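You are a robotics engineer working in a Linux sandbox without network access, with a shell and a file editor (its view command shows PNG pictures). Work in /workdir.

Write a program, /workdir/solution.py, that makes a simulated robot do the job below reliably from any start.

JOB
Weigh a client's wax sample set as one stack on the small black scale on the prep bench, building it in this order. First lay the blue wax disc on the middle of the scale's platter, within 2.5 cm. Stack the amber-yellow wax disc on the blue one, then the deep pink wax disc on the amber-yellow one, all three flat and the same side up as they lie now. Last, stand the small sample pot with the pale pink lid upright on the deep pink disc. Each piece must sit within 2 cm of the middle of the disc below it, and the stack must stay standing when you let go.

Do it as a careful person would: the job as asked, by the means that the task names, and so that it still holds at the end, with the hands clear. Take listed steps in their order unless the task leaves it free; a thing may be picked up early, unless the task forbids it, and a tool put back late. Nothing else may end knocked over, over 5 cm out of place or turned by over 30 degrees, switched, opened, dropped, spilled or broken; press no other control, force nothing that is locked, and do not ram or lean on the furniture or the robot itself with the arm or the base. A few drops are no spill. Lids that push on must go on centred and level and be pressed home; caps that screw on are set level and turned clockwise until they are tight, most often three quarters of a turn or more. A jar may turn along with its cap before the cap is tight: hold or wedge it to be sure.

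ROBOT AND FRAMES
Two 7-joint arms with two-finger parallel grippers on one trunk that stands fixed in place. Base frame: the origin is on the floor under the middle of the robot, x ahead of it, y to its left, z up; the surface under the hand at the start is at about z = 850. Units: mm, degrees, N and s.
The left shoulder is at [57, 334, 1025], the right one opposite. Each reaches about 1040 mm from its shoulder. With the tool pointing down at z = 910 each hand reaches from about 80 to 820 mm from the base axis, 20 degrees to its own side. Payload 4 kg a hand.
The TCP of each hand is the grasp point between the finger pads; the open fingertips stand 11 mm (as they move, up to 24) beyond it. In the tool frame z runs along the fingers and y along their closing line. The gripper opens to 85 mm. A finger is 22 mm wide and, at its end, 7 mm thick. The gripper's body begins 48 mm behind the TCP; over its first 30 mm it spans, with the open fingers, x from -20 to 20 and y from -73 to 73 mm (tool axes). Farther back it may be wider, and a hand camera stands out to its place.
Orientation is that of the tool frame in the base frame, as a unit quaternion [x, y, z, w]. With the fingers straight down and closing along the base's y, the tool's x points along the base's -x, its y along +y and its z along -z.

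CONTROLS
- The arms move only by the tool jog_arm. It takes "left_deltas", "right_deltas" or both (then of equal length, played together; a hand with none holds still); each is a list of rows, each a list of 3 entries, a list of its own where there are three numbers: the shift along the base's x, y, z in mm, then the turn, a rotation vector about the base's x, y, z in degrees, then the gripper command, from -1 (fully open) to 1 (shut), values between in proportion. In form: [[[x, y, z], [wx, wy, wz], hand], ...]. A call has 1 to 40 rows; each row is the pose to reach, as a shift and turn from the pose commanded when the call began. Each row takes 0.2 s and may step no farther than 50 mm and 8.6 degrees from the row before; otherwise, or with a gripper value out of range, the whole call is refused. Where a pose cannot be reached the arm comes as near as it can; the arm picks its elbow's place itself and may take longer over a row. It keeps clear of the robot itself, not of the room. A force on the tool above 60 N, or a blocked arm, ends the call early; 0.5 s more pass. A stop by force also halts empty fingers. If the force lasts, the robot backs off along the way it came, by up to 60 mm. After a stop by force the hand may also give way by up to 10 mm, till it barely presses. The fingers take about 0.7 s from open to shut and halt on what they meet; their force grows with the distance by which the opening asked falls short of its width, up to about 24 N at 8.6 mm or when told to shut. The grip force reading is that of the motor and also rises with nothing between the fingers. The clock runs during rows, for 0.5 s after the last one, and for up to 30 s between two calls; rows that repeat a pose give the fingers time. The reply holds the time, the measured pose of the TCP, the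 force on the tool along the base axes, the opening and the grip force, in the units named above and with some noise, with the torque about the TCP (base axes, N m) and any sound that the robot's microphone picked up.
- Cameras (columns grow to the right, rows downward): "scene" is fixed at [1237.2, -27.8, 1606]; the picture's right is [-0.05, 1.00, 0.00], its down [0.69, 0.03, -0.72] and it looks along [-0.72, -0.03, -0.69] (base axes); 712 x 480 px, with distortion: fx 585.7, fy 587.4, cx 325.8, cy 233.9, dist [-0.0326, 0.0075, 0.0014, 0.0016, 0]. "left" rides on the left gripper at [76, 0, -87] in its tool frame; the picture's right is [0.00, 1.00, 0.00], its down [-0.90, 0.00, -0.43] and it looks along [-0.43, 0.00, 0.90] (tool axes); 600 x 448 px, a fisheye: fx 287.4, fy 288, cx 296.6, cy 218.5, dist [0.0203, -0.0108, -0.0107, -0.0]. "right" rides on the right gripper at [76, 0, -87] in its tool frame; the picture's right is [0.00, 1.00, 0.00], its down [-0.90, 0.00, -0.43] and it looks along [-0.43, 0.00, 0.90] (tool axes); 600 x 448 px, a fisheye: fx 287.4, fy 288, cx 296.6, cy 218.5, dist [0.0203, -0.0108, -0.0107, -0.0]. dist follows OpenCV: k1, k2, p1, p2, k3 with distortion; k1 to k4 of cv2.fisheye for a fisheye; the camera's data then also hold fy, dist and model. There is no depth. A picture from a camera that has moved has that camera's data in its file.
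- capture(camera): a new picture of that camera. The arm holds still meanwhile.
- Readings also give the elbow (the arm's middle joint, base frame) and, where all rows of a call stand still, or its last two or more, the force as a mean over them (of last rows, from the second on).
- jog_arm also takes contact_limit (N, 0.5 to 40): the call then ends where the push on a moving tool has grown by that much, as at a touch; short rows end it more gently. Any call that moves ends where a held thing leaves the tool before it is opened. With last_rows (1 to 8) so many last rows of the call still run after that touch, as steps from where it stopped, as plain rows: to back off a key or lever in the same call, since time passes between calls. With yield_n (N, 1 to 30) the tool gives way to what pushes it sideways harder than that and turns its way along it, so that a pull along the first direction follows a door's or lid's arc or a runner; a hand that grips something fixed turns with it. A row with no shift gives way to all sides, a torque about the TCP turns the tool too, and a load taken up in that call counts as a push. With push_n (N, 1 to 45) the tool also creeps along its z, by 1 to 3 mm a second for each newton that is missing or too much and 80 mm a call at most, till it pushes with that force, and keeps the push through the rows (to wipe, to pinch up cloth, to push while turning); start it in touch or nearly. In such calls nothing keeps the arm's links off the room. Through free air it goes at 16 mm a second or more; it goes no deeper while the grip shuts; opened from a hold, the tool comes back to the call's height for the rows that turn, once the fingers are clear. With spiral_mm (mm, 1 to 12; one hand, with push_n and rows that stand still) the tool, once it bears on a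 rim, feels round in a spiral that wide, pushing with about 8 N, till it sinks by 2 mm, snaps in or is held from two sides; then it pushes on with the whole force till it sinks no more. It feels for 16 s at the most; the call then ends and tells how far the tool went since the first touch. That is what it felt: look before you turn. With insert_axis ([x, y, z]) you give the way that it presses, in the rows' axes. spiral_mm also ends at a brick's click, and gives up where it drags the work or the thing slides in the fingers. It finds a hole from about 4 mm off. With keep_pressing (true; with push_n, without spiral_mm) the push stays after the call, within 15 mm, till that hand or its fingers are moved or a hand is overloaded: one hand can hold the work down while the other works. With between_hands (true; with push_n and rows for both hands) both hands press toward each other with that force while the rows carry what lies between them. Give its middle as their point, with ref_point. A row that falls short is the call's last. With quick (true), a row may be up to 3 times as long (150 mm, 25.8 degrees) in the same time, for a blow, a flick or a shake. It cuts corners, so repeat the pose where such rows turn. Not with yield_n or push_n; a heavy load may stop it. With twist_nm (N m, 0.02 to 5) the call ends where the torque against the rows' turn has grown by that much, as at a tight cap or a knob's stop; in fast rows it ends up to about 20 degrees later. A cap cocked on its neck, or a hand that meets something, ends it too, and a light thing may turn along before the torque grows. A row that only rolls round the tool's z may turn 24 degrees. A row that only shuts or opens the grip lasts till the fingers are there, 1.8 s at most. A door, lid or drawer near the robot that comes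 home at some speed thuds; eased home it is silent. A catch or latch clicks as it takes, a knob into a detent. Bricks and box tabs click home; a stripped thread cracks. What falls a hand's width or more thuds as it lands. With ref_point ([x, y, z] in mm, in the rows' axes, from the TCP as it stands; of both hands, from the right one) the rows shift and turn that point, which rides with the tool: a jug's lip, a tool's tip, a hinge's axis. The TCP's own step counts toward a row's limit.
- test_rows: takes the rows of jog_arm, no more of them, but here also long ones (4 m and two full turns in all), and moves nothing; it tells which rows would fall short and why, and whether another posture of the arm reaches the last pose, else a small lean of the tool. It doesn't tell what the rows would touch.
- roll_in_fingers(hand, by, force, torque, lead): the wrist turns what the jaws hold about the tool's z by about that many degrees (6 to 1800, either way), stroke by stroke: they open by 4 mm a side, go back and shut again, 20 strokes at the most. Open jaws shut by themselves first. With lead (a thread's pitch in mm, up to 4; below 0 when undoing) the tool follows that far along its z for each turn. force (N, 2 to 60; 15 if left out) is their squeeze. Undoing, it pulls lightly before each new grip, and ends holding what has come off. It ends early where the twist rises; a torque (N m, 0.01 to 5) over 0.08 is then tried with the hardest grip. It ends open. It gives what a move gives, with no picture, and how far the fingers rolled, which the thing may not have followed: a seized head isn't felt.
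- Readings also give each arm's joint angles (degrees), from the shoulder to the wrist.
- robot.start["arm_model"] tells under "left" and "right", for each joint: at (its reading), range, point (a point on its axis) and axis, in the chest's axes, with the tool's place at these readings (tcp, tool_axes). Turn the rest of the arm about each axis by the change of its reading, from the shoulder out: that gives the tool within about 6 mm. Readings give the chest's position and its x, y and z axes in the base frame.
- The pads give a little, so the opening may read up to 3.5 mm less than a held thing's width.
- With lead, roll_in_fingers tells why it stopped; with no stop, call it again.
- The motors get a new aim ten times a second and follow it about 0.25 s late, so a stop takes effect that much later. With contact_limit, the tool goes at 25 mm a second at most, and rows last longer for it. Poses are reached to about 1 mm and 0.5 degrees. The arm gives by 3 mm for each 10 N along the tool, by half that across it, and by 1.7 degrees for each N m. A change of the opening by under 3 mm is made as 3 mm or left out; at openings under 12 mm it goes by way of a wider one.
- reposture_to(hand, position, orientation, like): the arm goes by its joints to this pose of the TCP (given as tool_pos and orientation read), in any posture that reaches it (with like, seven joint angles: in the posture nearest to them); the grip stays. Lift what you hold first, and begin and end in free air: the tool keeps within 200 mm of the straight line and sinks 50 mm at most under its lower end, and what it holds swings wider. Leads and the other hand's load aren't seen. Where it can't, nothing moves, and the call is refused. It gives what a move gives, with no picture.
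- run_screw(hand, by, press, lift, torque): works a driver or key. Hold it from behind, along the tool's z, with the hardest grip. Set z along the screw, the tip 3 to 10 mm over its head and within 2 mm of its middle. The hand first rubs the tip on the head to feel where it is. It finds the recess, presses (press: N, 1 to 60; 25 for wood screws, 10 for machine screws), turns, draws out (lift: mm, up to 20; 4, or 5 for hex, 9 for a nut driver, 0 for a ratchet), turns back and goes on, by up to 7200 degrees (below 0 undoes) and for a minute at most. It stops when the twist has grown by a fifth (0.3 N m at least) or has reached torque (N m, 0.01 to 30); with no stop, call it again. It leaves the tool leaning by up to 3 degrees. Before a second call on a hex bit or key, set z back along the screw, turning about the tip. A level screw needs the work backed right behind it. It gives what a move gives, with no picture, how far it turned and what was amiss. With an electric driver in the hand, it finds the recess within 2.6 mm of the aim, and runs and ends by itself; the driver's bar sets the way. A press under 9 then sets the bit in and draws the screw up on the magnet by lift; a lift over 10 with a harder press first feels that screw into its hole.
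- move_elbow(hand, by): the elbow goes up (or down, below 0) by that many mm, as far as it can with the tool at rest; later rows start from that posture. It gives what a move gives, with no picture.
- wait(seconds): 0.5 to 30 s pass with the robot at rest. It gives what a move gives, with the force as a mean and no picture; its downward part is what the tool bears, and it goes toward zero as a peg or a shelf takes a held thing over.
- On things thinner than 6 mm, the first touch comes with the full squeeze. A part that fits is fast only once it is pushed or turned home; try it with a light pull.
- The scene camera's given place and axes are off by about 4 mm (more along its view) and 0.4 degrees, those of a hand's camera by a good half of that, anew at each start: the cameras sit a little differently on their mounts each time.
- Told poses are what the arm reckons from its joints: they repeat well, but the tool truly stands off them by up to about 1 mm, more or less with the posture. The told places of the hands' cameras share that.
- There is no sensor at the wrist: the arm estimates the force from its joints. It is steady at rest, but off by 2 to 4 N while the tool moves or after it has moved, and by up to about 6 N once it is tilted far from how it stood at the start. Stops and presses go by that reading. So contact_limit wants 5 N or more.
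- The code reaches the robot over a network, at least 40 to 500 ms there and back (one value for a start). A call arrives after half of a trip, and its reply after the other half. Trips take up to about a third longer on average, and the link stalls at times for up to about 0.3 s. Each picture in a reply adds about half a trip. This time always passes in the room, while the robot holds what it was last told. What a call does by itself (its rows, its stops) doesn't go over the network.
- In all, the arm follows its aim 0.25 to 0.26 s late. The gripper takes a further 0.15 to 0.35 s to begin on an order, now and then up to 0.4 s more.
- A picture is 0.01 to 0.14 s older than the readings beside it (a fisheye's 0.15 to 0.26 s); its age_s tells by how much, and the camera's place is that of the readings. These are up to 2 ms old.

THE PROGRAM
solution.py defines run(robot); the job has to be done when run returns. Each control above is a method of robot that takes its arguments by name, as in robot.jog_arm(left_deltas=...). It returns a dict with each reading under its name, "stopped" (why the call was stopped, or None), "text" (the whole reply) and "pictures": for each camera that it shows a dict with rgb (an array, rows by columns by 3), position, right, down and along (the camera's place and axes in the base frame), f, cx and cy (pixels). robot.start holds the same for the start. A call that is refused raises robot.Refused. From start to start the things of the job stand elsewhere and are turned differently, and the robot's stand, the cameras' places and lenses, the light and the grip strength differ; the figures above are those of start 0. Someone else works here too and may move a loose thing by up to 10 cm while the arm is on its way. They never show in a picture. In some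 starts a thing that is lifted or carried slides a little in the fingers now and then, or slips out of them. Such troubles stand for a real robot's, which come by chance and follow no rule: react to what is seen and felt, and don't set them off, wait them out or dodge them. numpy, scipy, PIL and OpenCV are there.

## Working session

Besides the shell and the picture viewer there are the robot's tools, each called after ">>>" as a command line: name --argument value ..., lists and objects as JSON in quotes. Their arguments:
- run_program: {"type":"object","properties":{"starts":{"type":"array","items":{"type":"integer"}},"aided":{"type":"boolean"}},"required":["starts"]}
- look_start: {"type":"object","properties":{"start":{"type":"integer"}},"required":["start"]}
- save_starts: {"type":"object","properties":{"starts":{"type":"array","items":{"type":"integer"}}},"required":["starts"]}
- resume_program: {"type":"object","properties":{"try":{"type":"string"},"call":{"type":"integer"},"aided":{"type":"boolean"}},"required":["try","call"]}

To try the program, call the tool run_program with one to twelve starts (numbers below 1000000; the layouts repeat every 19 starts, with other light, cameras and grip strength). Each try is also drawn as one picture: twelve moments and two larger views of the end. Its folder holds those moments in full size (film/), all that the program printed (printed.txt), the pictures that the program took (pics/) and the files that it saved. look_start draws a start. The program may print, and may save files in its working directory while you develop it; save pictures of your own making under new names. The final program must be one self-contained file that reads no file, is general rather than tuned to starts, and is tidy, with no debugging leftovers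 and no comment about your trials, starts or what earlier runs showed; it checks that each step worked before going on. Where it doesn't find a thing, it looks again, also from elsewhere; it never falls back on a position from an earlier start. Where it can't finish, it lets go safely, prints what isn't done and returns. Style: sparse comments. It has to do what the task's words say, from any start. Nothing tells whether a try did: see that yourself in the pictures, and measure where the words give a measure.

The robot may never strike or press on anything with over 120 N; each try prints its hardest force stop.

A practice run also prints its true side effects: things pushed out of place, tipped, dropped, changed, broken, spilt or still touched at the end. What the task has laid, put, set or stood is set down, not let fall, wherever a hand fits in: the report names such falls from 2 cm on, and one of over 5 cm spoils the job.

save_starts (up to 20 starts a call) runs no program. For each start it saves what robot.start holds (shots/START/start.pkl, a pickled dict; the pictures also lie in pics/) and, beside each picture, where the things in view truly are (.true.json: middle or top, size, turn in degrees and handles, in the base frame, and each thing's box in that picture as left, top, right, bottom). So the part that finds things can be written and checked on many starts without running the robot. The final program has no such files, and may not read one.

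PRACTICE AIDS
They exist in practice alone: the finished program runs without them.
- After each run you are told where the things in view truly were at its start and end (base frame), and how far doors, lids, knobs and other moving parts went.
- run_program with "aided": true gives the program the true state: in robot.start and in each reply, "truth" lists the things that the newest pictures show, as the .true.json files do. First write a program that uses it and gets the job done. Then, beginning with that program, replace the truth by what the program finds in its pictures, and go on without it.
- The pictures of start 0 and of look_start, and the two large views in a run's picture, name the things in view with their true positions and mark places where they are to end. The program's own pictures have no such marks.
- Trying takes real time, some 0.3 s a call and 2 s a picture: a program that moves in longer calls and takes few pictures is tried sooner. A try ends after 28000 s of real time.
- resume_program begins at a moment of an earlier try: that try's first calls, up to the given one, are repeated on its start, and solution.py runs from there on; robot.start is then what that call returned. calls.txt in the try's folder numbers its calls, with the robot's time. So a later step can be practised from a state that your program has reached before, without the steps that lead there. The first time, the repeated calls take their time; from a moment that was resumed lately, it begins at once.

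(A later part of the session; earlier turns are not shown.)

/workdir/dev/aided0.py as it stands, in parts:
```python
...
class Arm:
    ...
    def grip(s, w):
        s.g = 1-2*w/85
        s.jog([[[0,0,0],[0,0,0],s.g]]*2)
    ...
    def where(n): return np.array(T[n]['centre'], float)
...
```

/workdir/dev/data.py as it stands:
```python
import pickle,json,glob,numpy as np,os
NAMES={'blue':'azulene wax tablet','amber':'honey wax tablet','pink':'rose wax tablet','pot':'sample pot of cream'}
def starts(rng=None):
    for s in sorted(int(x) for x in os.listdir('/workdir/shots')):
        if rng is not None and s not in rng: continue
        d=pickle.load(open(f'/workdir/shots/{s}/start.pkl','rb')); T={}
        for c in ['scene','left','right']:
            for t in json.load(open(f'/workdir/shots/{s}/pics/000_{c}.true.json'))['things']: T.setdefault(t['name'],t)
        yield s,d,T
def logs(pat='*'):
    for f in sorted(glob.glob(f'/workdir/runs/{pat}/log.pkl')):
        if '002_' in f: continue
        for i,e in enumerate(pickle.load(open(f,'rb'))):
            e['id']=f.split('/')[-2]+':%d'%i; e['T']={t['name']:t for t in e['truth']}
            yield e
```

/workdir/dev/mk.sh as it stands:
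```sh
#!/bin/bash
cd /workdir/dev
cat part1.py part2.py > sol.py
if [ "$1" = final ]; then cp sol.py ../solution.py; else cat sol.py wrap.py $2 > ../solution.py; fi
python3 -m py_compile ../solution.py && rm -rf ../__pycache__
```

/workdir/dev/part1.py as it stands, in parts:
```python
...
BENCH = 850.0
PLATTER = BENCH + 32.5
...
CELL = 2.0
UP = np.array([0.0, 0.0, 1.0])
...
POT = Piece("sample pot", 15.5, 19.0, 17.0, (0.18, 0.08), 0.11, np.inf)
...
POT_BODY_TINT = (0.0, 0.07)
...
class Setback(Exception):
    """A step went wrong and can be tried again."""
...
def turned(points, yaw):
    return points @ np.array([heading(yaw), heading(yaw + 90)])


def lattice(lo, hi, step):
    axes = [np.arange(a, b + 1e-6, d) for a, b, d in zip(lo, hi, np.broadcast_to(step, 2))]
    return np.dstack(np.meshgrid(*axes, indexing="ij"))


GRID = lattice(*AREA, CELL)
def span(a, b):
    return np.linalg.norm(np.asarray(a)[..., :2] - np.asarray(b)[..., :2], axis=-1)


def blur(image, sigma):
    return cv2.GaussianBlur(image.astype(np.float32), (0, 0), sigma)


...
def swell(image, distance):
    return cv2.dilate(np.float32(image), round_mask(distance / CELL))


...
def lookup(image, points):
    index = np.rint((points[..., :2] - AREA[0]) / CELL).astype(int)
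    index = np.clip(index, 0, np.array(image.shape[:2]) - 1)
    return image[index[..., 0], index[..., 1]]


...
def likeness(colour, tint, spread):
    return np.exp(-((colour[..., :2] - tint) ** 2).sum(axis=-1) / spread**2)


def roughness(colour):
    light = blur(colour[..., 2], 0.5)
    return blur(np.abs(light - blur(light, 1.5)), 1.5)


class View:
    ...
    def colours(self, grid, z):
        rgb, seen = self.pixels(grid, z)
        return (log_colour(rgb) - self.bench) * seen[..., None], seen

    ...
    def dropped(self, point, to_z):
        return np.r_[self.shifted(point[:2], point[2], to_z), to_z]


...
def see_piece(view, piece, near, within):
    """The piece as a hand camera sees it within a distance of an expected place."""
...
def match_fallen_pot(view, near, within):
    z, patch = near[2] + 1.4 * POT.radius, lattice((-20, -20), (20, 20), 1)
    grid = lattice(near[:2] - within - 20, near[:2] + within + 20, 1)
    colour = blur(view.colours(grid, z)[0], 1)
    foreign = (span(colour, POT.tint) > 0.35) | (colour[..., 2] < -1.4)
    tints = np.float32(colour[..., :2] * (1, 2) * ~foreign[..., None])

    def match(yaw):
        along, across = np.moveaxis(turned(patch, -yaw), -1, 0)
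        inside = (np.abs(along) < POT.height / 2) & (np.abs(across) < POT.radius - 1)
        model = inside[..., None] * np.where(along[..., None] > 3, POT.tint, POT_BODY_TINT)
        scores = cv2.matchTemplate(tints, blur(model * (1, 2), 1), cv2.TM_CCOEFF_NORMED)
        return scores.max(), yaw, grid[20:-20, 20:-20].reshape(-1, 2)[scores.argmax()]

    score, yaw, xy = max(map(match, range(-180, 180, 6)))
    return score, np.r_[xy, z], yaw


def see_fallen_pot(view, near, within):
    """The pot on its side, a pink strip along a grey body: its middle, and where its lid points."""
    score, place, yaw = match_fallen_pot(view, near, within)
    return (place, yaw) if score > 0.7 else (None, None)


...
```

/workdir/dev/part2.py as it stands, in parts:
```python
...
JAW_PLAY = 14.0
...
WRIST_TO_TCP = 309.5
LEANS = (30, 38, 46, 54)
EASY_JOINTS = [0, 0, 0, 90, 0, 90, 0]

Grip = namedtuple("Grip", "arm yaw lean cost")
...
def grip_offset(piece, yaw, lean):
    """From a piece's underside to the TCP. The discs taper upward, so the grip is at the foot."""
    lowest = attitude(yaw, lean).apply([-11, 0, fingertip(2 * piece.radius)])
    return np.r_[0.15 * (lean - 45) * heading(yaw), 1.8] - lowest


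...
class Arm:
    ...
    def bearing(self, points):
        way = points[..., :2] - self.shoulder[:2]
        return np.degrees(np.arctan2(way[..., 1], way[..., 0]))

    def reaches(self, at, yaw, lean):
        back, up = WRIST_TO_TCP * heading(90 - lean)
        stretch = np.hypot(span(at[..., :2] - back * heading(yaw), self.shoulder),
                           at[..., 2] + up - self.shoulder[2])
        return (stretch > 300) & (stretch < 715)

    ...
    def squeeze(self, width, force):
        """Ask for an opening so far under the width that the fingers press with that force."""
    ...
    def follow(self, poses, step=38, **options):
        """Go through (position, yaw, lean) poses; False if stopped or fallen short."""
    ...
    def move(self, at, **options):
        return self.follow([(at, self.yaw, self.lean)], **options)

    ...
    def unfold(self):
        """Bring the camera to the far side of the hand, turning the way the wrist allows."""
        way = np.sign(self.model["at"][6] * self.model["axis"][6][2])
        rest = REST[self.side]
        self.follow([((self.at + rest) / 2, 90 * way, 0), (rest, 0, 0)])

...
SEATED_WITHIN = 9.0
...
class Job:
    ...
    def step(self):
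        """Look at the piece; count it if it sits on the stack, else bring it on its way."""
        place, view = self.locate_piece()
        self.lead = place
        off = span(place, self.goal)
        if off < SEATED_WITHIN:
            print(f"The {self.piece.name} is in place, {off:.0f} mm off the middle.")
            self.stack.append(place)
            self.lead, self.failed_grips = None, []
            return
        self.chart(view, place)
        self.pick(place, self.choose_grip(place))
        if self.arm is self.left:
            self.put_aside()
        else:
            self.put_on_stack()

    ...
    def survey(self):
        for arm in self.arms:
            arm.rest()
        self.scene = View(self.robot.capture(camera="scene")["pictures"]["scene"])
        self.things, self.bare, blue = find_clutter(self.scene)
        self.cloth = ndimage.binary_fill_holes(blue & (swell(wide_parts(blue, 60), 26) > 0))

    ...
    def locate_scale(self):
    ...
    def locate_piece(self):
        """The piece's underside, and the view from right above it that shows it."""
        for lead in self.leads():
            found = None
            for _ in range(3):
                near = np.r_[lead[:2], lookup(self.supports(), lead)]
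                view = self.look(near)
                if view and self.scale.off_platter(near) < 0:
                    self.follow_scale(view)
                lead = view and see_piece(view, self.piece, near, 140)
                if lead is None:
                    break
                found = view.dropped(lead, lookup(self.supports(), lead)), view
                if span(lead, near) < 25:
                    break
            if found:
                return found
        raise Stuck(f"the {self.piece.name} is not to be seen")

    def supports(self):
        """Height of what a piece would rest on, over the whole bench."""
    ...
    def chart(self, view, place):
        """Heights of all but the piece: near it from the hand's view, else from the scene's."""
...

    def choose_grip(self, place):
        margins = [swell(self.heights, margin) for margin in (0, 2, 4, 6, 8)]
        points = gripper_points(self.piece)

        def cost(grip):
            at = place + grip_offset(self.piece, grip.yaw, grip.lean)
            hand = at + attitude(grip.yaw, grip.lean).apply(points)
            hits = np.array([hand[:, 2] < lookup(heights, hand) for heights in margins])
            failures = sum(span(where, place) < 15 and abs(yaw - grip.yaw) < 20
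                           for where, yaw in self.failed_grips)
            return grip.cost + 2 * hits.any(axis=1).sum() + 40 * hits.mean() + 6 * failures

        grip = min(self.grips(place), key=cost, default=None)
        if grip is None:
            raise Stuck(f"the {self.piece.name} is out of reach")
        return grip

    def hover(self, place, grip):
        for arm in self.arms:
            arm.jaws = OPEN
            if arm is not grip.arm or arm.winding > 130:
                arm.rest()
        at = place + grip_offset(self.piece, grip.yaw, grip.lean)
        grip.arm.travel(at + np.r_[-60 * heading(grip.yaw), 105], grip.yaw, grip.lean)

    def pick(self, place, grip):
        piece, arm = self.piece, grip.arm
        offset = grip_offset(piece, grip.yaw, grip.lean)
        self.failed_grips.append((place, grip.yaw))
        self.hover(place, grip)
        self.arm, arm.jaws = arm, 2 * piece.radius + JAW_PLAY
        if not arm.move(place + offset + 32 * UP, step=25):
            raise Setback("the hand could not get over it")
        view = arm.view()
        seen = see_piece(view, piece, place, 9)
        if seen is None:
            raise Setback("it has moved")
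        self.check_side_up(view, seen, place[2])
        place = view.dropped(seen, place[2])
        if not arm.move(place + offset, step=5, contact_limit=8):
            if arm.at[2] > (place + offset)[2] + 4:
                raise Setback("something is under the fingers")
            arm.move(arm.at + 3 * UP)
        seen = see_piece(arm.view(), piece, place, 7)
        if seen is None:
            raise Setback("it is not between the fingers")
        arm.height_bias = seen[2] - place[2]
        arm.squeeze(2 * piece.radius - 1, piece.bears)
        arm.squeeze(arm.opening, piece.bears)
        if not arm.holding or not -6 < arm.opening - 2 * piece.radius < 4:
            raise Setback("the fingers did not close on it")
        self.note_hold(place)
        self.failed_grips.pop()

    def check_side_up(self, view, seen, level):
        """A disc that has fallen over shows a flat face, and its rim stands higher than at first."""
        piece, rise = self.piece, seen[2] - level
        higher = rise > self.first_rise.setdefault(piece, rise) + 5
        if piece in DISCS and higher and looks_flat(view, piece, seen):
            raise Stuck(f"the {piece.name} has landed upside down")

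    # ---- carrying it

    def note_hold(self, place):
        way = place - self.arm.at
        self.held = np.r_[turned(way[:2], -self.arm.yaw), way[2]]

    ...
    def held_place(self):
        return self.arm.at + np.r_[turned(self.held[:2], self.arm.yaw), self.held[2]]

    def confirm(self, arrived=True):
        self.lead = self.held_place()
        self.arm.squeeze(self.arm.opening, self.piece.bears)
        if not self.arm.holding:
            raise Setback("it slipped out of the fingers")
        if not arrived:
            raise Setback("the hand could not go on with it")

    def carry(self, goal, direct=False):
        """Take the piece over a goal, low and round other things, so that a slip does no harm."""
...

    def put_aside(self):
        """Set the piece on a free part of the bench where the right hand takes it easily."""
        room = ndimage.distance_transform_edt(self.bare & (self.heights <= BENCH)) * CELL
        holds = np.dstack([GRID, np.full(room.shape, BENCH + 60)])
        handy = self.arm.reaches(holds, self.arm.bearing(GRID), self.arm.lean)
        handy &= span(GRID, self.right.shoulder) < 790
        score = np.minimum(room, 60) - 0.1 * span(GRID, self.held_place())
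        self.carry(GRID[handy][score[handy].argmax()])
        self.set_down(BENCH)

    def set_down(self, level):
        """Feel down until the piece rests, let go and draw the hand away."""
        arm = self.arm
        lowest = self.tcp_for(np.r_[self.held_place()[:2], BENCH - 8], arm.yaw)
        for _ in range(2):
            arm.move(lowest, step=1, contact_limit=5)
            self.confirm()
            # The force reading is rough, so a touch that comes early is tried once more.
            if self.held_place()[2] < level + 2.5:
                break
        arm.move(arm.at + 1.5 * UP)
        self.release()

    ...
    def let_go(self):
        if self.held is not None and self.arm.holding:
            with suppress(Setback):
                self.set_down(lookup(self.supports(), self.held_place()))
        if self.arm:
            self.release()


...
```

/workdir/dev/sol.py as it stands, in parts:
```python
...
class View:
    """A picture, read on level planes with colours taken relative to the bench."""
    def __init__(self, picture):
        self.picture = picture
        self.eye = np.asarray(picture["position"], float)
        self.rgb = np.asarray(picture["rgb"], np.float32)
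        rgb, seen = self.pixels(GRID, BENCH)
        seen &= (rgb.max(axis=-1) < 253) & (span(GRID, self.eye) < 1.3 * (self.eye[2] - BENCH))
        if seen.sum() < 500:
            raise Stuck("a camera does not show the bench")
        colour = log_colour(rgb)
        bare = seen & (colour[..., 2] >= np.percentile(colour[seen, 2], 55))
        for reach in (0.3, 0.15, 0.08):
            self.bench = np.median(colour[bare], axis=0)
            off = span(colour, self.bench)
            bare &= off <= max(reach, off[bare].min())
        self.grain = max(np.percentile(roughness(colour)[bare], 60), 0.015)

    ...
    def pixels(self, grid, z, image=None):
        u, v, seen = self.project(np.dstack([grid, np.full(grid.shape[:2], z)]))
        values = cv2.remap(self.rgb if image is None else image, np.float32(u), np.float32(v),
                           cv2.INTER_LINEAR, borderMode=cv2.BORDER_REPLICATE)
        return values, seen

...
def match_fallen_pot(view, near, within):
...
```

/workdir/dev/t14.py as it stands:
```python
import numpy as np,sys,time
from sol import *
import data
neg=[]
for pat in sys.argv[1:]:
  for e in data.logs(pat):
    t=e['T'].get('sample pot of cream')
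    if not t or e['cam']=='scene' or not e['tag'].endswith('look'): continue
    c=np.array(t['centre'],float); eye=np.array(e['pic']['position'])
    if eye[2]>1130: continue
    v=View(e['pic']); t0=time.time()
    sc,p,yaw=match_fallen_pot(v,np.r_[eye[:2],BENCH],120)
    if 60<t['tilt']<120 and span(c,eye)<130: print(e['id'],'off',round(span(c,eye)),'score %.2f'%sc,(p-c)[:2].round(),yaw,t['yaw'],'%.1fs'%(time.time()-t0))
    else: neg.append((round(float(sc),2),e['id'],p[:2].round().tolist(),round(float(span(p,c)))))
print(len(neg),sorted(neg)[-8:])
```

```bash
cd /workdir/dev; python3 - <<'EOF'
s=open('part1.py').read()
s=s.replace('''    foreign = (span(colour, POT.tint) > 0.35) | (colour[..., 2] < -1.4)
''','''    foreign = swell((span(colour, POT.tint) > 0.3) | (colour[..., 2] < -1.4), 6) > 0
''')
open('part1.py','w').write(s)

s=open('part2.py').read()
s=s.replace('''LEANS = (30, 38, 46, 54)
''','''LEANS = (30, 38, 46, 54)
STEEP, SHALLOW = 8, 66
''')
s=s.replace('''        place, view = self.locate_piece()
        self.lead = place
        off = span(place, self.goal)
        if off < SEATED_WITHIN:
''','''        place, lid_yaw, view = self.locate_piece()
        self.lead = place
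        off = span(place, self.goal)
        if lid_yaw is not None:
            print("The sample pot lies on its side; standing it up.")
            self.chart(view, place)
            self.stand_up(place, lid_yaw)
            return
        if off < SEATED_WITHIN:
''')
s=s.replace('''        self.pick(place, self.choose_grip(place))
''','''        self.pick(place, self.choose_grip(place, self.grips(place)))
''')
s=s.replace('''        """The piece's underside, and the view from right above it that shows it."""
''','''        """The piece's underside, where its lid points if it has fallen, and the view from above."""
''')
s=s.replace('''                lead = view and see_piece(view, self.piece, near, 140)
                if lead is None:
                    break
                found = view.dropped(lead, lookup(self.supports(), lead)), view
''','''                lead, lid_yaw = view and see_piece(view, self.piece, near, 140), None
                if view and lead is None and POT in self.first_rise:
                    lead, lid_yaw = see_fallen_pot(view, near, 120)
                if lead is None:
                    break
                found = view.dropped(lead, lookup(self.supports(), lead)), lid_yaw, view
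''')
s=s.replace('''    def choose_grip(self, place):
''','''    def choose_grip(self, place, grips):
''')
s=s.replace('''        grip = min(self.grips(place), key=cost, default=None)
''','''        grip = min(grips, key=cost, default=None)
''')
old=s[s.index('    def pick(self'):s.index('    def check_side_up')]
new='''    def pick(self, place, grip):
        self.approach(place, grip)
        view = grip.arm.view()
        seen = see_piece(view, self.piece, place, 9)
        if seen is None:
            raise Setback("it has moved")
        self.check_side_up(view, seen, place[2])
        place = view.dropped(seen, place[2])
        self.lower_round(place)
        seen = see_piece(grip.arm.view(), self.piece, place, 7)
        if seen is None:
            raise Setback("it is not between the fingers")
        grip.arm.height_bias = seen[2] - place[2]
        self.close_on(place)

    def approach(self, place, grip):
        self.failed_grips.append((place, grip.yaw))
        self.hover(place, grip)
        self.arm, grip.arm.jaws = grip.arm, 2 * self.piece.radius + JAW_PLAY
        at = place + grip_offset(self.piece, grip.yaw, grip.lean)
        if not self.arm.move(at + 32 * UP, step=25):
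            raise Setback("the hand could not get over it")

    def lower_round(self, place):
        arm = self.arm
        at = place + grip_offset(self.piece, arm.yaw, arm.lean)
        if not arm.move(at, step=5, contact_limit=8):
            if arm.at[2] > at[2] + 4:
                raise Setback("something is under the fingers")
            arm.move(arm.at + 3 * UP)

    def close_on(self, place):
        piece, arm = self.piece, self.arm
        arm.squeeze(2 * piece.radius - 1, piece.bears)
        arm.squeeze(arm.opening, piece.bears)
        if not arm.holding or not -6 < arm.opening - 2 * piece.radius < 4:
            raise Setback("the fingers did not close on it")
        self.note_hold(place)
        self.failed_grips.pop()

'''
s=s.replace(old,new)
old=s[s.index('    def put_aside(self'):s.index('    def set_down')]
new='''    def free_spot(self, *leans):
        """A free part of the bench nearby, which the right hand gets at easily."""
        room = ndimage.distance_transform_edt(self.bare & (self.heights <= BENCH)) * CELL
        holds = np.dstack([GRID, np.full(room.shape, BENCH + 60)])
        handy = span(GRID, self.right.shoulder) < 790
        for lean in leans:
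            handy &= self.arm.reaches(holds, self.arm.bearing(GRID), lean)
        score = np.minimum(room, 60) - 0.1 * span(GRID, self.held_place())
        return GRID[handy][score[handy].argmax()]

    def put_aside(self):
        self.carry(self.free_spot(self.arm.lean))
        self.set_down(BENCH)

    def stand_up(self, place, lid_yaw):
        """Take the fallen pot across its round side and tip it until it settles on its base."""
        grips = []
        for arm in self.arms:
            for yaw, lean in ((lid_yaw, STEEP), (lid_yaw + 180, SHALLOW)):
                swing = (yaw - arm.bearing(place) + 180) % 360 - 180
                if abs(swing) < 110 and arm.reaches(place + grip_offset(POT, yaw, lean), yaw, lean):
                    grips.append(Grip(arm, arm.bearing(place) + swing, lean, 0.02 * abs(swing) + 0.02 * lean))
        self.approach(place, self.choose_grip(place, grips))
        self.lower_round(place)
        self.close_on(place)
        self.carry(self.free_spot(STEEP, SHALLOW))
        arm, place = self.arm, self.held_place()
        lean = STEEP + SHALLOW - arm.lean
        arrived = arm.follow([(place + grip_offset(POT, arm.yaw, lean), arm.yaw, lean)])
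        self.note_hold(place - 5 * UP)
        self.confirm(arrived)
        self.set_down(BENCH)

'''
s=s.replace(old,new)
open('part2.py','w').write(s)
EOF
cat > x_lay.py <<'EOF'

def _truth(job):
    r = job.robot.capture(camera='scene')
    return [t for t in r['truth'] if 'sample pot' in t['name']][0]
def _run(robot):
    rng = np.random.default_rng(int(abs(robot.start['left_tool_pos'][0]) * 1000 + robot.start['pictures']['scene']['rgb'].sum() % 1000))
    job = Job(robot)
    for arm in job.arms: arm.unfold()
    job.locate_scale()
    job.stack = [np.r_[job.scale.middle, PLATTER + 16 * i] for i in range(3)]
    for k in range(5):
        try:
            place, lid_yaw, view = job.locate_piece()
            if lid_yaw is None:
                job.chart(view, place)
                grips = [g._replace(lean=66) for g in job.grips(place) if g.lean == 54 and g.arm.reaches(place + grip_offset(POT, g.yaw, 66), g.yaw, 66)]
                back = rng.random() < 0.5
                if not back or not grips:
                    back = False
                    grips = [g._replace(lean=0) for g in job.grips(place) if g.lean == 30 and g.arm.reaches(place + grip_offset(POT, g.yaw, 0), g.yaw, 0)]
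                if not grips:
                    job.pick(place, job.choose_grip(place, job.grips(place))); job.carry(job.free_spot(0, 66)); job.set_down(BENCH); continue
                g = job.choose_grip(place, grips)
                job.approach(place, g); job.lower_round(place); job.close_on(place)
                job.first_rise.setdefault(POT, 0)
                room = ndimage.distance_transform_edt(job.bare & (job.heights <= BENCH)) * CELL
                holds = np.dstack([GRID, np.full(room.shape, BENCH + 60)]); arm = job.arm
                ok = (room > 35) & arm.reaches(holds, arm.bearing(GRID), -8) & arm.reaches(holds, arm.bearing(GRID), 72)
                spots = GRID[ok]; job.carry(spots[rng.integers(len(spots))])
                p = job.held_place(); lean = -8 if back else 72; yaw = arm.yaw + rng.uniform(-1, 1) * (90 if back else 50)
                arm.follow([(p + grip_offset(POT, yaw, lean), yaw, lean)]); job.note_hold(p - 5 * UP); job.set_down(BENCH)
                laid = (yaw + (0 if back else 180) + 180) % 360 - 180
                job.survey(); t = _truth(job)
                print('laid', t['centre'], 'tilt', t['tilt'], 'lid', round(laid), end=' ')
                place, lid_yaw, view = job.locate_piece()
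            print('seen', place.round(), lid_yaw, end=' ')
            if lid_yaw is not None:
                job.chart(view, place); job.lead = place
                job.stand_up(place, lid_yaw)
                job.survey(); t = _truth(job)
                print('-> tilt', t['tilt'], end='')
            print()
        except (Setback, robot.Refused) as e:
            print('setback', e); job.let_go()
        except Stuck as e:
            print('stuck', e); break
EOF
./mk.sh dev x_lay.py; python3 t14.py 018_start105 017_start13 '018_start10[0-4]' | tail -3
```

```text
017_start13:56 off 95 score 0.72 [-4. -1.] 144 57.0 0.6s
017_start13:58 off 95 score 0.74 [2. 1.] 156 57.0 0.6s
91 [(0.69, '018_start103:28', [503.0, 106.0], 1), (0.69, '018_start103:35', [713.0, 17.0], 2), (0.69, '018_start104:36', [668.0, -132.0], 2), (0.69, '018_start105:36', [404.0, 57.0], 167), (0.71, '018_start103:36', [744.0, 72.0], 64), (0.72, '017_start13:46', [255.0, -162.0], 632), (0.73, '018_start104:18', [740.0, 10.0], 160), (0.74, '018_start105:56', [856.0, 214.0], 368)]
```

>>> run_program --starts '[112,113,114,115]' --aided true

```text
start 112: the program ran to its end; ended at 437 s after 173 calls; force stops 0; side effects: none; picture: runs/019_start112/film.png
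truly, at the start (base frame, mm): azulene wax tablet middle [565.0, 127.0, 858.0], turned 174.0 degrees; bench scale pan top [810.0, -220.0, 883.0], turned -90.0 degrees; honey wax tablet middle [659.0, 106.0, 858.0], turned -115.0 degrees; rose wax tablet middle [490.0, 325.0, 858.0], turned -135.0 degrees; sample pot of cream middle [832.0, -50.0, 859.0], turned 100.0 degrees; bench cloth middle [537.0, -148.0, 853.0], its own corners [[647.0, -241.0, 853.0], [632.0, -44.0, 854.0], [434.0, -58.0, 853.0], [449.0, -255.0, 853.0]], 100% lying open; bench scale tare button middle [724.0, -266.0, 875.0], slid to -0.0 (shut 0.0, open 3.0); gel spatula middle [740.0, 80.0, 855.0], turned 94.0 degrees; prep bench end stack top drawer middle [617.0, -89.0, 698.0], slid to 0.0 (shut 0.0, open 343.0); bench scale middle [793.0, -220.0, 861.0], turned -90.0 degrees; bench scale platter middle [812.0, -220.0, 881.0], slid to 0.4 (shut 0.0, open 6.0); open tub of contact gel middle [760.0, 290.0, 875.0], turned -90.0 degrees
truly, at the end (base frame, mm): azulene wax tablet middle [565.0, 127.0, 858.0], turned 174.0 degrees; bench scale pan top [810.0, -220.0, 883.0], turned -90.0 degrees; honey wax tablet middle [659.0, 106.0, 858.0], turned -115.0 degrees; rose wax tablet middle [490.0, 325.0, 858.0], turned -135.0 degrees; sample pot of cream middle [581.0, 18.0, 859.0], turned 4.0 degrees; bench cloth middle [537.0, -148.0, 853.0], its own corners [[647.0, -241.0, 853.0], [632.0, -44.0, 854.0], [434.0, -58.0, 853.0], [449.0, -255.0, 853.0]], 100% lying open
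truly, parts that move: bench scale tare button slides from 0 (shut) to 3 (open) mm: -0 at the start, -0 to -0 on the way, -0 at the end; prep bench end stack top drawer slides from 0 (shut) to 343 (open) mm: 0 at the start, 0 to 0 on the way, 0 at the end; bench scale platter slides from 0 (shut) to 6 (open) mm: 0.4 at the start, 0.4 to 0.4 on the way, 0.4 at the end; cordless firming wand power switch turns from -7 (shut) to 7 (open) degrees: -7 at the start, -7 to -7 on the way, -7 at the end; prep bench second-row stack top drawer slides from 0 (shut) to 343 (open) mm: -0 at the start, -0 to -0 on the way, -0 at the end; prep bench second-row stack second drawer slides from 0 (shut) to 343 (open) mm: 0 at the start, 0 to 0 on the way, 0 at the end; prep bench end stack second drawer slides from 0 (shut) to 343 (open) mm: 0 at the start, 0 to 0 on the way, 0 at the end
laid [470.0, 145.0, 865.0] tilt 88 lid 50 seen [474. 148. 850.] 48 -> tilt 0
laid [558.0, 27.0, 865.0] tilt 88 lid -128 seen [561.  26. 850.] -126 -> tilt 0
laid [499.0, 68.0, 865.0] tilt 88 lid -26 seen [503.  66. 850.] -24 -> tilt 0
laid [471.0, 145.0, 865.0] tilt 88 lid 10 seen [476. 145. 850.] 6 -> tilt 0
laid [555.0, 17.0, 865.0] tilt 88 lid -154 seen [556.  17. 850.] -156 -> tilt 0

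start 113: the program ran to its end; ended at 400 s after 152 calls; force stops 0; side effects: none; picture: runs/019_start113/film.png
truly, at the start (base frame, mm): azulene wax tablet middle [518.0, 204.0, 858.0], turned 170.0 degrees; bench scale pan top [860.0, -220.0, 883.0], turned -90.0 degrees; honey wax tablet middle [703.0, 10.0, 858.0], turned -70.0 degrees; rose wax tablet middle [513.0, 458.0, 858.0], turned -31.0 degrees; sample pot of cream middle [688.0, 233.0, 859.0], turned 53.0 degrees; bench cloth middle [587.0, -148.0, 853.0], its own corners [[697.0, -241.0, 853.0], [682.0, -44.0, 854.0], [484.0, -58.0, 853.0], [499.0, -255.0, 853.0]], 100% lying open; bench scale tare button middle [774.0, -266.0, 875.0], slid to -0.0 (shut 0.0, open 3.0); open tub of contact gel middle [810.0, 290.0, 875.0], turned -90.0 degrees; prep bench end stack top drawer middle [667.0, -89.0, 698.0], slid to 0.0 (shut 0.0, open 343.0); gel spatula middle [790.0, 80.0, 855.0], turned 94.0 degrees
truly, at the end (base frame, mm): azulene wax tablet middle [518.0, 204.0, 858.0], turned 170.0 degrees; bench scale pan top [860.0, -220.0, 883.0], turned -90.0 degrees; honey wax tablet middle [703.0, 10.0, 858.0], turned -70.0 degrees; rose wax tablet middle [513.0, 458.0, 858.0], turned -31.0 degrees; sample pot of cream middle [537.0, 111.0, 859.0], turned -17.0 degrees; bench cloth middle [587.0, -148.0, 853.0], its own corners [[697.0, -241.0, 853.0], [682.0, -44.0, 854.0], [484.0, -58.0, 853.0], [499.0, -255.0, 853.0]], 100% lying open
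truly, parts that move: bench scale tare button slides from 0 (shut) to 3 (open) mm: -0 at the start, -0 to -0 on the way, -0 at the end; prep bench end stack top drawer slides from 0 (shut) to 343 (open) mm: 0 at the start, 0 to 0 on the way, 0 at the end; bench scale platter slides from 0 (shut) to 6 (open) mm: 0.4 at the start, 0.4 to 0.4 on the way, 0.4 at the end; cordless firming wand power switch turns from -7 (shut) to 7 (open) degrees: -7 at the start, -7 to -7 on the way, -7 at the end; label printer print button slides from 0 (shut) to 3 (open) mm: -0 at the start, -0 to -0 on the way, -0 at the end; prep bench second-row stack top drawer slides from 0 (shut) to 343 (open) mm: -0 at the start, -0 to -0 on the way, -0 at the end; prep bench second-row stack second drawer slides from 0 (shut) to 343 (open) mm: 0 at the start, 0 to 0 on the way, 0 at the end; prep bench end stack second drawer slides from 0 (shut) to 343 (open) mm: 0 at the start, 0 to 0 on the way, 0 at the end
laid [549.0, 8.0, 865.0] tilt 88 lid -21 seen [552.  10. 850.] -18 -> tilt 0
laid [528.0, 78.0, 865.0] tilt 88 lid 89 seen [530.  85. 850.] 96 -> tilt 0
laid [541.0, 6.0, 865.0] tilt 88 lid -158 seen [542.  10. 850.] -150 setback the hand could not go on with it
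seen [544.  18. 850.] -168 -> tilt 0
laid [513.0, 94.0, 865.0] tilt 88 lid 84 seen [515. 100. 850.] 84 -> tilt 0

start 114: the program ran to its end; ended at 351 s after 146 calls; force stops 0; side effects: none; picture: runs/019_start114/film.png
truly, at the start (base frame, mm): azulene wax tablet middle [522.0, 136.0, 858.0], turned -109.0 degrees; bench scale pan top [810.0, -270.0, 883.0], turned -90.0 degrees; honey wax tablet middle [529.0, 38.0, 858.0], turned -104.0 degrees; rose wax tablet middle [439.0, 129.0, 858.0], turned -6.0 degrees; sample pot of cream middle [622.0, 188.0, 859.0], turned -109.0 degrees; bench cloth middle [537.0, -198.0, 853.0], its own corners [[647.0, -291.0, 853.0], [632.0, -94.0, 854.0], [434.0, -108.0, 853.0], [449.0, -305.0, 853.0]], 100% lying open; bench scale tare button middle [724.0, -316.0, 875.0], slid to -0.0 (shut 0.0, open 3.0); gel spatula middle [740.0, 30.0, 855.0], turned 94.0 degrees; open tub of contact gel middle [760.0, 240.0, 875.0], turned -90.0 degrees; prep bench end stack top drawer middle [617.0, -139.0, 698.0], slid to 0.0 (shut 0.0, open 343.0); bench scale middle [793.0, -270.0, 861.0], turned -90.0 degrees; bench scale platter middle [812.0, -270.0, 881.0], slid to 0.4 (shut 0.0, open 6.0)
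truly, at the end (base frame, mm): azulene wax tablet middle [522.0, 136.0, 858.0], turned -109.0 degrees; bench scale pan top [810.0, -270.0, 883.0], turned -90.0 degrees; honey wax tablet middle [529.0, 38.0, 858.0], turned -104.0 degrees; rose wax tablet middle [439.0, 129.0, 858.0], turned -6.0 degrees; sample pot of cream middle [597.0, -24.0, 859.0], turned -163.0 degrees; bench cloth middle [542.0, -194.0, 853.0], its own corners [[650.0, -288.0, 853.0], [639.0, -92.0, 854.0], [441.0, -102.0, 853.0], [452.0, -299.0, 853.0]], 100% lying open
truly, parts that move: bench scale tare button slides from 0 (shut) to 3 (open) mm: -0 at the start, -0 to -0 on the way, -0 at the end; prep bench end stack top drawer slides from 0 (shut) to 343 (open) mm: 0 at the start, 0 to 0 on the way, 0 at the end; bench scale platter slides from 0 (shut) to 6 (open) mm: 0.4 at the start, 0.4 to 0.4 on the way, 0.4 at the end; cordless firming wand power switch turns from -7 (shut) to 7 (open) degrees: -7 at the start, -7 to -7 on the way, -7 at the end; prep bench second-row stack top drawer slides from 0 (shut) to 343 (open) mm: -0 at the start, -0 to -0 on the way, -0 at the end; prep bench second-row stack second drawer slides from 0 (shut) to 343 (open) mm: 0 at the start, 0 to 0 on the way, 0 at the end; prep bench end stack second drawer slides from 0 (shut) to 343 (open) mm: 0 at the start, 0 to 0 on the way, 0 at the end
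setback something is under the fingers
laid [605.0, -39.0, 865.0] tilt 88 lid -1 seen [606. -36. 850.] -6 -> tilt 0
laid [659.0, -96.0, 865.0] tilt 88 lid -64 seen [658. -93. 850.] -66 -> tilt 0
laid [575.0, -33.0, 865.0] tilt 88 lid 67 seen [574. -28. 850.] 66 -> tilt 0
laid [612.0, -23.0, 865.0] tilt 88 lid 110 seen [611. -20. 850.] 114 -> tilt 0

start 115: the program ran to its end; ended at 414 s after 171 calls; force stops 0; side effects: none; picture: runs/019_start115/film.png
truly, at the start (base frame, mm): azulene wax tablet middle [728.0, -58.0, 858.0], turned -137.0 degrees; bench scale pan top [810.0, -220.0, 883.0], turned -90.0 degrees; honey wax tablet middle [556.0, 159.0, 858.0], turned 166.0 degrees; rose wax tablet middle [437.0, 228.0, 858.0], turned -169.0 degrees; sample pot of cream middle [571.0, 32.0, 859.0], turned -177.0 degrees; bench cloth middle [537.0, -148.0, 853.0], its own corners [[647.0, -241.0, 853.0], [632.0, -44.0, 854.0], [434.0, -58.0, 853.0], [449.0, -255.0, 853.0]], 100% lying open; bench scale tare button middle [724.0, -266.0, 875.0], slid to -0.0 (shut 0.0, open 3.0); open tub of contact gel middle [760.0, 290.0, 875.0], turned -90.0 degrees; bench scale middle [793.0, -220.0, 861.0], turned -90.0 degrees; gel spatula middle [740.0, 80.0, 855.0], turned 94.0 degrees; bench scale platter middle [812.0, -220.0, 881.0], slid to 0.4 (shut 0.0, open 6.0)
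truly, at the end (base frame, mm): azulene wax tablet middle [728.0, -58.0, 858.0], turned -137.0 degrees; bench scale pan top [810.0, -220.0, 883.0], turned -90.0 degrees; honey wax tablet middle [556.0, 159.0, 858.0], turned 166.0 degrees; rose wax tablet middle [437.0, 228.0, 858.0], turned -169.0 degrees; sample pot of cream middle [555.0, 54.0, 859.0], turned -175.0 degrees; bench cloth middle [537.0, -148.0, 853.0], its own corners [[647.0, -241.0, 853.0], [632.0, -44.0, 854.0], [434.0, -58.0, 853.0], [449.0, -255.0, 853.0]], 100% lying open
truly, parts that move: bench scale tare button slides from 0 (shut) to 3 (open) mm: -0 at the start, -0 to -0 on the way, -0 at the end; bench scale platter slides from 0 (shut) to 6 (open) mm: 0.4 at the start, 0.4 to 0.4 on the way, 0.4 at the end; cordless firming wand power switch turns from -7 (shut) to 7 (open) degrees: -7 at the start, -7 to -7 on the way, -7 at the end; label printer print button slides from 0 (shut) to 3 (open) mm: -0 at the start, -0 to -0 on the way, -0 at the end; prep bench end stack top drawer slides from 0 (shut) to 343 (open) mm: 0 at the start, 0 to 0 on the way, 0 at the end; prep bench end stack second drawer slides from 0 (shut) to 343 (open) mm: 0 at the start, 0 to 0 on the way, 0 at the end; prep bench second-row stack top drawer slides from 0 (shut) to 343 (open) mm: -0 at the start, -0 to -0 on the way, -0 at the end
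laid [561.0, -9.0, 865.0] tilt 88 lid 34 seen [563.  -5. 850.] 30 -> tilt 0
laid [653.0, -313.0, 865.0] tilt 88 lid -163 seen [ 653. -310.  850.] -162 -> tilt 0
laid [536.0, 23.0, 865.0] tilt 88 lid 179 seen [537.  25. 850.] -180 -> tilt 0
laid [508.0, 95.0, 865.0] tilt 88 lid -39 seen [509.  98. 850.] -42 -> tilt 0
laid [467.0, 119.0, 865.0] tilt 88 lid -90 seen [466. 122. 850.] -96 -> tilt 0
```

```bash
cd /workdir/dev; cat > c14.py <<'EOF'
import numpy as np,pickle
from sol import *
import data
out=[]
for pat in ['019*','018*','017_start13','015*']:
  for e in data.logs(pat):
    t=e['T'].get('sample pot of cream')
    if not t or e['cam']=='scene' or not e['tag'].endswith('look'): continue
    c=np.array(t['centre'],float); eye=np.array(e['pic']['position'])
    if eye[2]>1130: continue
    lying=60<t['tilt']<120
    if not lying and span(c,eye)<100 and not pat.startswith('018'): continue
    out.append((e['id'],e['pic'],c,lying))
pickle.dump(out,open('/tmp/fallen.pkl','wb')); print(len(out))
EOF
python3 c14.py; nproc
cat > t15.py <<'EOF'
import numpy as np,sys,pickle,cv2
from multiprocessing import Pool
from sol import *
import sol
if len(sys.argv)>1: exec(open(sys.argv[1]).read(),sol.__dict__)
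D=pickle.load(open('/tmp/fallen.pkl','rb'))
def one(i):
    cv2.setNumThreads(1)
    id,pic,c,lying=D[i]; v=View(pic)
    sc,p,yaw=sol.match_fallen_pot(v,np.r_[v.eye[:2],BENCH],120)
    up=not lying and span(p,c)<25
    return id,float(sc),p,lying and np.abs(c-v.eye)[:2].max()<115,float(span(p,c)),float(span(c,v.eye)),up
R=Pool(4).map(one,range(len(D)))
for lo,hi in ((0,30),(30,70),(70,170)):
    P=sorted((round(r[1],2),r[0][4:],round(r[4])) for r in R if r[3] and lo<=r[5]<hi); print('pos',lo,hi,len(P),P[:4],P[len(P)//2][0])
N=sorted((round(r[1],2),r[0][4:],r[2][:2].round().tolist()) for r in R if r[4]>25); print('neg',len(N),N[-8:])
print('upright',sorted(round(r[1],2) for r in R if r[6])[-5:])
EOF
python3 t15.py; grep -n -B3 -A3 "stand_up [0-9]" ../runs/019_start113/trace.txt | grep -v PIC | cut -c1-330 | sed -n 12,22p
```

```text
244
2
pos 0 30 1 [(0.84, 'start105:33', 3)] 0.84
pos 30 70 24 [(0.74, 'start113:12', 4), (0.77, 'start112:6', 2), (0.78, 'start112:24', 3), (0.8, 'start105:31', 2)] 0.84
pos 70 170 3 [(0.72, 'start13:56', 4), (0.74, 'start13:58', 3), (0.82, 'start13:55', 3)] 0.74
neg 172 [(0.71, 'start103:36', [744.0, 72.0]), (0.71, 'start11:13', [738.0, 35.0]), (0.71, 'start11:17', [740.0, 9.0]), (0.71, 'start11:27', [740.0, 9.0]), (0.72, 'start13:46', [255.0, -162.0]), (0.73, 'start104:18', [740.0, 10.0]), (0.74, 'start105:56', [856.0, 214.0]), (0.75, 'start11:16', [742.0, 7.0])]
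upright [0.69, 0.71, 0.72, 0.72, 0.73]
66:173.1 r stand_up 9 [529.9, 73.5, 899.8] 30.4 21.4 [2.4, 0.7, -0.6] [32, 43, -12, 128, -3, -56, 9]  
67-178.7 r stand_up>set_down 31 [529.6, 73.4, 878.9] 30.4 21.9 [0.6, 0.7, 2.3] [32, 47, -11, 128, -2, -60, 9] stopped in row 24 (right hand): the force on the tool changed by as much as was asked; the 
68-179.7 r stand_up>set_down 1 [529.3, 73.3, 879.7] 30.4 22.0 [0.5, 0.9, 1.7] [32, 47, -11, 128, -2, -59, 9]  
69-181.3 r stand_up>set_down>release>set_jaws 2 [529.5, 73.3, 879.9] 45.2 0.0 [0.5, 0.9, 1.7] [32, 47, -11, 128, -2, -59, 9]  
--
111-300.1 r stand_up>lower_round 7 [530.3, 15.2, 871.8] 45.2 0.0 [1.1, 0.5, 1.7] [83, 54, 38, 127, -33, -42, -24]  
112-301.9 r stand_up>close_on>squeeze>set_jaws 2 [530.3, 15.2, 871.9] 30.4 21.8 [1.3, 0.1, 1.3] [83, 54, 38, 127, -34, -42, -23]  
113-304.2 r stand_up>carry 6 [533.2, 9.6, 899.6] 30.4 21.4 [-0.5, 0.7, 1.2] [50, 43, 20, 135, 8, -63, -15]  
114:307.4 r stand_up 9 [545.6, 18.7, 903.8] 30.4 22.1 [1.3, -1.1, 0.1] [29, 41, -13, 75, 10, 57, -6]  
115-314.0 r stand_up>set_down 31 [546.1, 19.2, 878.3] 30.4 22.4 [-2.5, -0.6, 0.7] [29, 42, -12, 78, 10, 52, -7] stopped in row 29 (right hand): the force on the tool changed by as much as was asked; the 
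116-315.3 r stand_up>set_down 1 [546.0, 18.9, 879.0] 30.4 21.7 [0.1, 0.1, -0.5] [29, 43, -12, 76, 10, 54, -7]  
```

```bash
cd /workdir/dev; cat > m1.py <<'EOF'
def match_fallen_pot(view, near, within):
    z, patch = near[2] + 1.4 * POT.radius, lattice((-20, -20), (20, 20), 1)
    grid = lattice(near[:2] - within - 20, near[:2] + within + 20, 1)
    colour = blur(view.colours(grid, z)[0], 1)
    tints = np.float32(np.clip(colour[..., :2], -0.4, 0.4) * (1, 2))
    def match(yaw):
        along, across = np.moveaxis(turned(patch, -yaw), -1, 0)
        inside = (np.abs(along) < POT.height / 2) & (np.abs(across) < POT.radius - 1)
        model = blur(inside[..., None] * np.where(along[..., None] > 3, POT.tint, POT_BODY_TINT) * (1, 2), 1)
        scores = 1 - cv2.matchTemplate(tints, model, cv2.TM_SQDIFF) / (model**2).sum()
        return scores.max(), yaw, grid[20:-20, 20:-20].reshape(-1, 2)[scores.argmax()]
    score, yaw, xy = max(map(match, range(-180, 180, 6)))
    return score, np.r_[xy, z], yaw
EOF
cat > m2.py <<'EOF'
def match_fallen_pot(view, near, within):
    z, patch = near[2] + 1.4 * POT.radius, lattice((-22, -22), (22, 22), 1)
    grid = lattice(near[:2] - within - 22, near[:2] + within + 22, 1)
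    colour = view.colours(grid, z)[0]
    pink = np.float32(likeness(blur(colour, 1), POT.tint, POT.spread))
    red = np.float32(blur(colour[...,0],1) > 0.09)
    plain = np.float32(1 / (1 + (roughness(colour) / (0.45 * view.grain)) ** 4))
    def match(yaw):
        along, across = np.moveaxis(turned(patch, -yaw), -1, 0)
        def mean(image, lo, hi, left, right):
            part = np.float32((along > lo) & (along < hi) & (across > left) & (across < right))
            return cv2.matchTemplate(image, part / part.sum(), cv2.TM_CCORR)
        lid = np.minimum(mean(pink, 4, 9, -13, 0), mean(pink, 4, 9, 0, 13))
        other = np.maximum.reduce([mean(red, -8, 1, -12, 12), mean(red, 14, 19, -10, 10), mean(red, 3, 10, 17, 22), mean(red, 3, 10, -22, -17)])
        scores = lid - other - 1 + mean(plain, -7, 0, -10, 10)
        return scores.max(), yaw, grid[22:-22, 22:-22].reshape(-1, 2)[scores.argmax()]
    score, yaw, xy = max(map(match, range(-180, 180, 10)))
    return score, np.r_[xy, z], yaw
EOF
sed -i 's/Pool(4)/Pool(2)/' t15.py; python3 t15.py m1.py; python3 t15.py m2.py; grep -n "setback\|short" ../runs/019_start113/trace.txt | cut -c1-420
```

```text
pos 0 30 1 [(0.56, 'start105:33', 3)] 0.56
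pos 30 70 24 [(0.27, 'start115:30', 51), (0.3, 'start113:19', 77), (0.34, 'start113:12', 47), (0.38, 'start113:25', 3)] 0.53
pos 70 170 3 [(0.42, 'start13:56', 142), (0.5, 'start13:58', 153), (0.55, 'start13:55', 82)] 0.5
neg 218 [(0.56, 'start107:5', [777.0, 176.0]), (0.57, 'start105:20', [721.0, 87.0]), (0.57, 'start13:53', [892.0, 6.0]), (0.57, 'start17:13', [725.0, 138.0]), (0.58, 'start100:3', [728.0, 138.0]), (0.58, 'start108:17', [726.0, 131.0]), (0.6, 'start6:17', [719.0, 87.0]), (0.61, 'start13:38', [732.0, 151.0])]
upright [0.35, 0.35, 0.36, 0.4, 0.44]
pos 0 30 1 [(0.57, 'start105:33', 2)] 0.57
pos 30 70 24 [(0.0, 'start113:12', 127), (0.06, 'start115:24', 1), (0.09, 'start115:30', 2), (0.13, 'start115:12', 103)] 0.44
pos 70 170 3 [(0.15, 'start13:56', 0), (0.57, 'start13:58', 2), (0.8, 'start13:55', 4)] 0.57
neg 204 [(0.44, 'start110:11', [753.0, -221.0]), (0.45, 'start111:1', [753.0, -220.0]), (0.45, 'start113:1', [804.0, -229.0]), (0.45, 'start15:20', [401.0, 205.0]), (0.47, 'start110:20', [399.0, 260.0]), (0.49, 'start6:1', [751.0, -226.0]), (0.5, 'start13:49', [891.0, 4.0]), (0.5, 'start13:53', [893.0, 8.0])]
upright [0.47, 0.53, 0.56, 0.59, 0.7]
99:267.5 l stand_up>carry 12 [530.8, 7.5, 898.8] 30.7 22.1 [-1.2, 0.6, -2.7] [-85, -119, -50, 107, -92, 69, -18]  ["left hand out of reach, approached as far as the arm can: row 5 (row 5: the arm would meet the robot's body; short by 1.0 mm and 4.0 degrees)"]
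100:269.0 l let_go>set_down 36 [530.8, 7.3, 897.9] 30.7 21.5 [-1.8, 0.3, -1.3] [-85, -119, -51, 108, -93, 69, -16]  ["left hand out of reach, approached as far as the arm can: row 3 (row 3: the arm would meet the robot's body; short by 2.0 mm and 3.0 degrees)"]
101:270.4 l let_go>set_down 35 [530.7, 7.5, 897.2] 30.7 22.1 [-2.7, 0.4, -2.6] [-85, -119, -51, 109, -95, 69, -14]  ["left hand out of reach, approached as far as the arm can: row 3 (row 3: the arm would meet the robot's body; short by 2.0 mm and 3.0 degrees)"]
102:271.4 l let_go>set_down 7 [530.9, 7.3, 898.2] 30.7 21.8 [0.3, 0.6, -2.2] [-85, -119, -51, 110, -97, 68, -12]  ["left hand out of reach, approached as far as the arm can: row 1 (row 1: the arm would meet the robot's body; short by 0.0 mm and 5.0 degrees)"]
104:274.2 l let_go>set_down>release>withdraw 12 [531.0, 7.4, 898.0] 45.2 0.0 [-1.0, 0.4, -1.7] [-85, -119, -52, 110, -97, 68, -12] stopped in row 1 (left hand): the arm was blocked (arm near the robot's body); the command ["left hand out of reach, approached as far as the arm can: row 1 (row 1: the arm would meet the robot's body; short by 4.0 mm and 5.0 degrees)"]
```

```bash
cd /workdir/dev; cat > t16.py <<'EOF'
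import numpy as np,sys,pickle,cv2
from multiprocessing import Pool
from sol import *
from PIL import Image
D=pickle.load(open('/tmp/fallen.pkl','rb'))
def one(i):
    cv2.setNumThreads(1)
    id,pic,c,lying=D[i]; v=View(pic)
    sc,p,yaw=match_fallen_pot(v,np.r_[v.eye[:2],BENCH],120)
    g=p[:2]+turned(lattice((-25,-25),(25,25),1),yaw)
    col,_=v.colours(g,p[2]); rgb,_=v.pixels(g,p[2]); r=roughness(col)/v.grain
    f=np.r_[np.median(col[29:34,14:37].reshape(-1,3),0),np.median(col[17:26,14:37].reshape(-1,3),0),np.median(r[17:26,14:37])]
    return id,float(sc),lying and span(p,c)<10,span(p,c)<25,f,rgb
R=Pool(2).map(one,range(len(D)))
P=sorted([r for r in R if r[2]],key=lambda r:r[1]); N=sorted([r for r in R if not r[3]],key=lambda r:-r[1])[:28]
np.set_printoptions(precision=2,suppress=True,linewidth=150)
print(np.percentile([r[4] for r in P],[0,50,100],axis=0))
for r in N[:14]: print(r[0][4:],round(r[1],2),r[4])
T=[r[5] for r in P[:28]+N]
im=np.uint8(np.vstack([np.hstack(T[i:i+14]) for i in range(0,56,14)])); Image.fromarray(im).resize((im.shape[1]*2,im.shape[0]*2),Image.BICUBIC).save('v.png')
EOF
python3 t16.py
```

```text
[[ 0.17  0.05 -0.74  0.    0.03 -0.16  0.19]
 [ 0.2   0.09 -0.15  0.02  0.06 -0.09  0.39]
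 [ 0.28  0.14 -0.06  0.05  0.08 -0.02  0.76]]
start11:16 0.75 [ 0.33  0.29 -0.43  0.24  0.21 -0.15  0.47]
start105:56 0.74 [ 0.1   0.1  -0.91  0.08  0.09 -0.72  1.21]
start104:18 0.73 [ 0.34  0.29 -0.49  0.28  0.25 -0.21  0.48]
start13:46 0.72 [ 0.12  0.22 -1.22  0.1   0.21 -1.23  1.21]
start103:36 0.71 [ 0.34  0.29 -0.47  0.26  0.23 -0.15  0.42]
start11:13 0.71 [ 0.34  0.28 -0.74  0.25  0.23 -0.16  0.41]
start11:27 0.71 [ 0.33  0.28 -0.65  0.21  0.2  -0.09  0.58]
start11:17 0.71 [ 0.35  0.29 -0.77  0.21  0.2  -0.08  0.6 ]
start6:17 0.7 [ 0.06  0.06 -0.39 -0.01  0.05  0.15  0.09]
start106:3 0.7 [ 0.04  0.06 -1.04  0.03  0.07 -1.    0.45]
start106:10 0.69 [ 0.29  0.26 -0.14  0.13  0.12 -0.1   0.62]
start105:36 0.69 [ 0.08  0.11 -0.44  0.03  0.06 -0.33  0.28]
start101:7 0.69 [ 0.35  0.29 -0.33  0.29  0.24 -0.28  0.72]
start7:17 0.68 [ 0.11  0.21 -0.98  0.05  0.18 -0.91  0.19]
```

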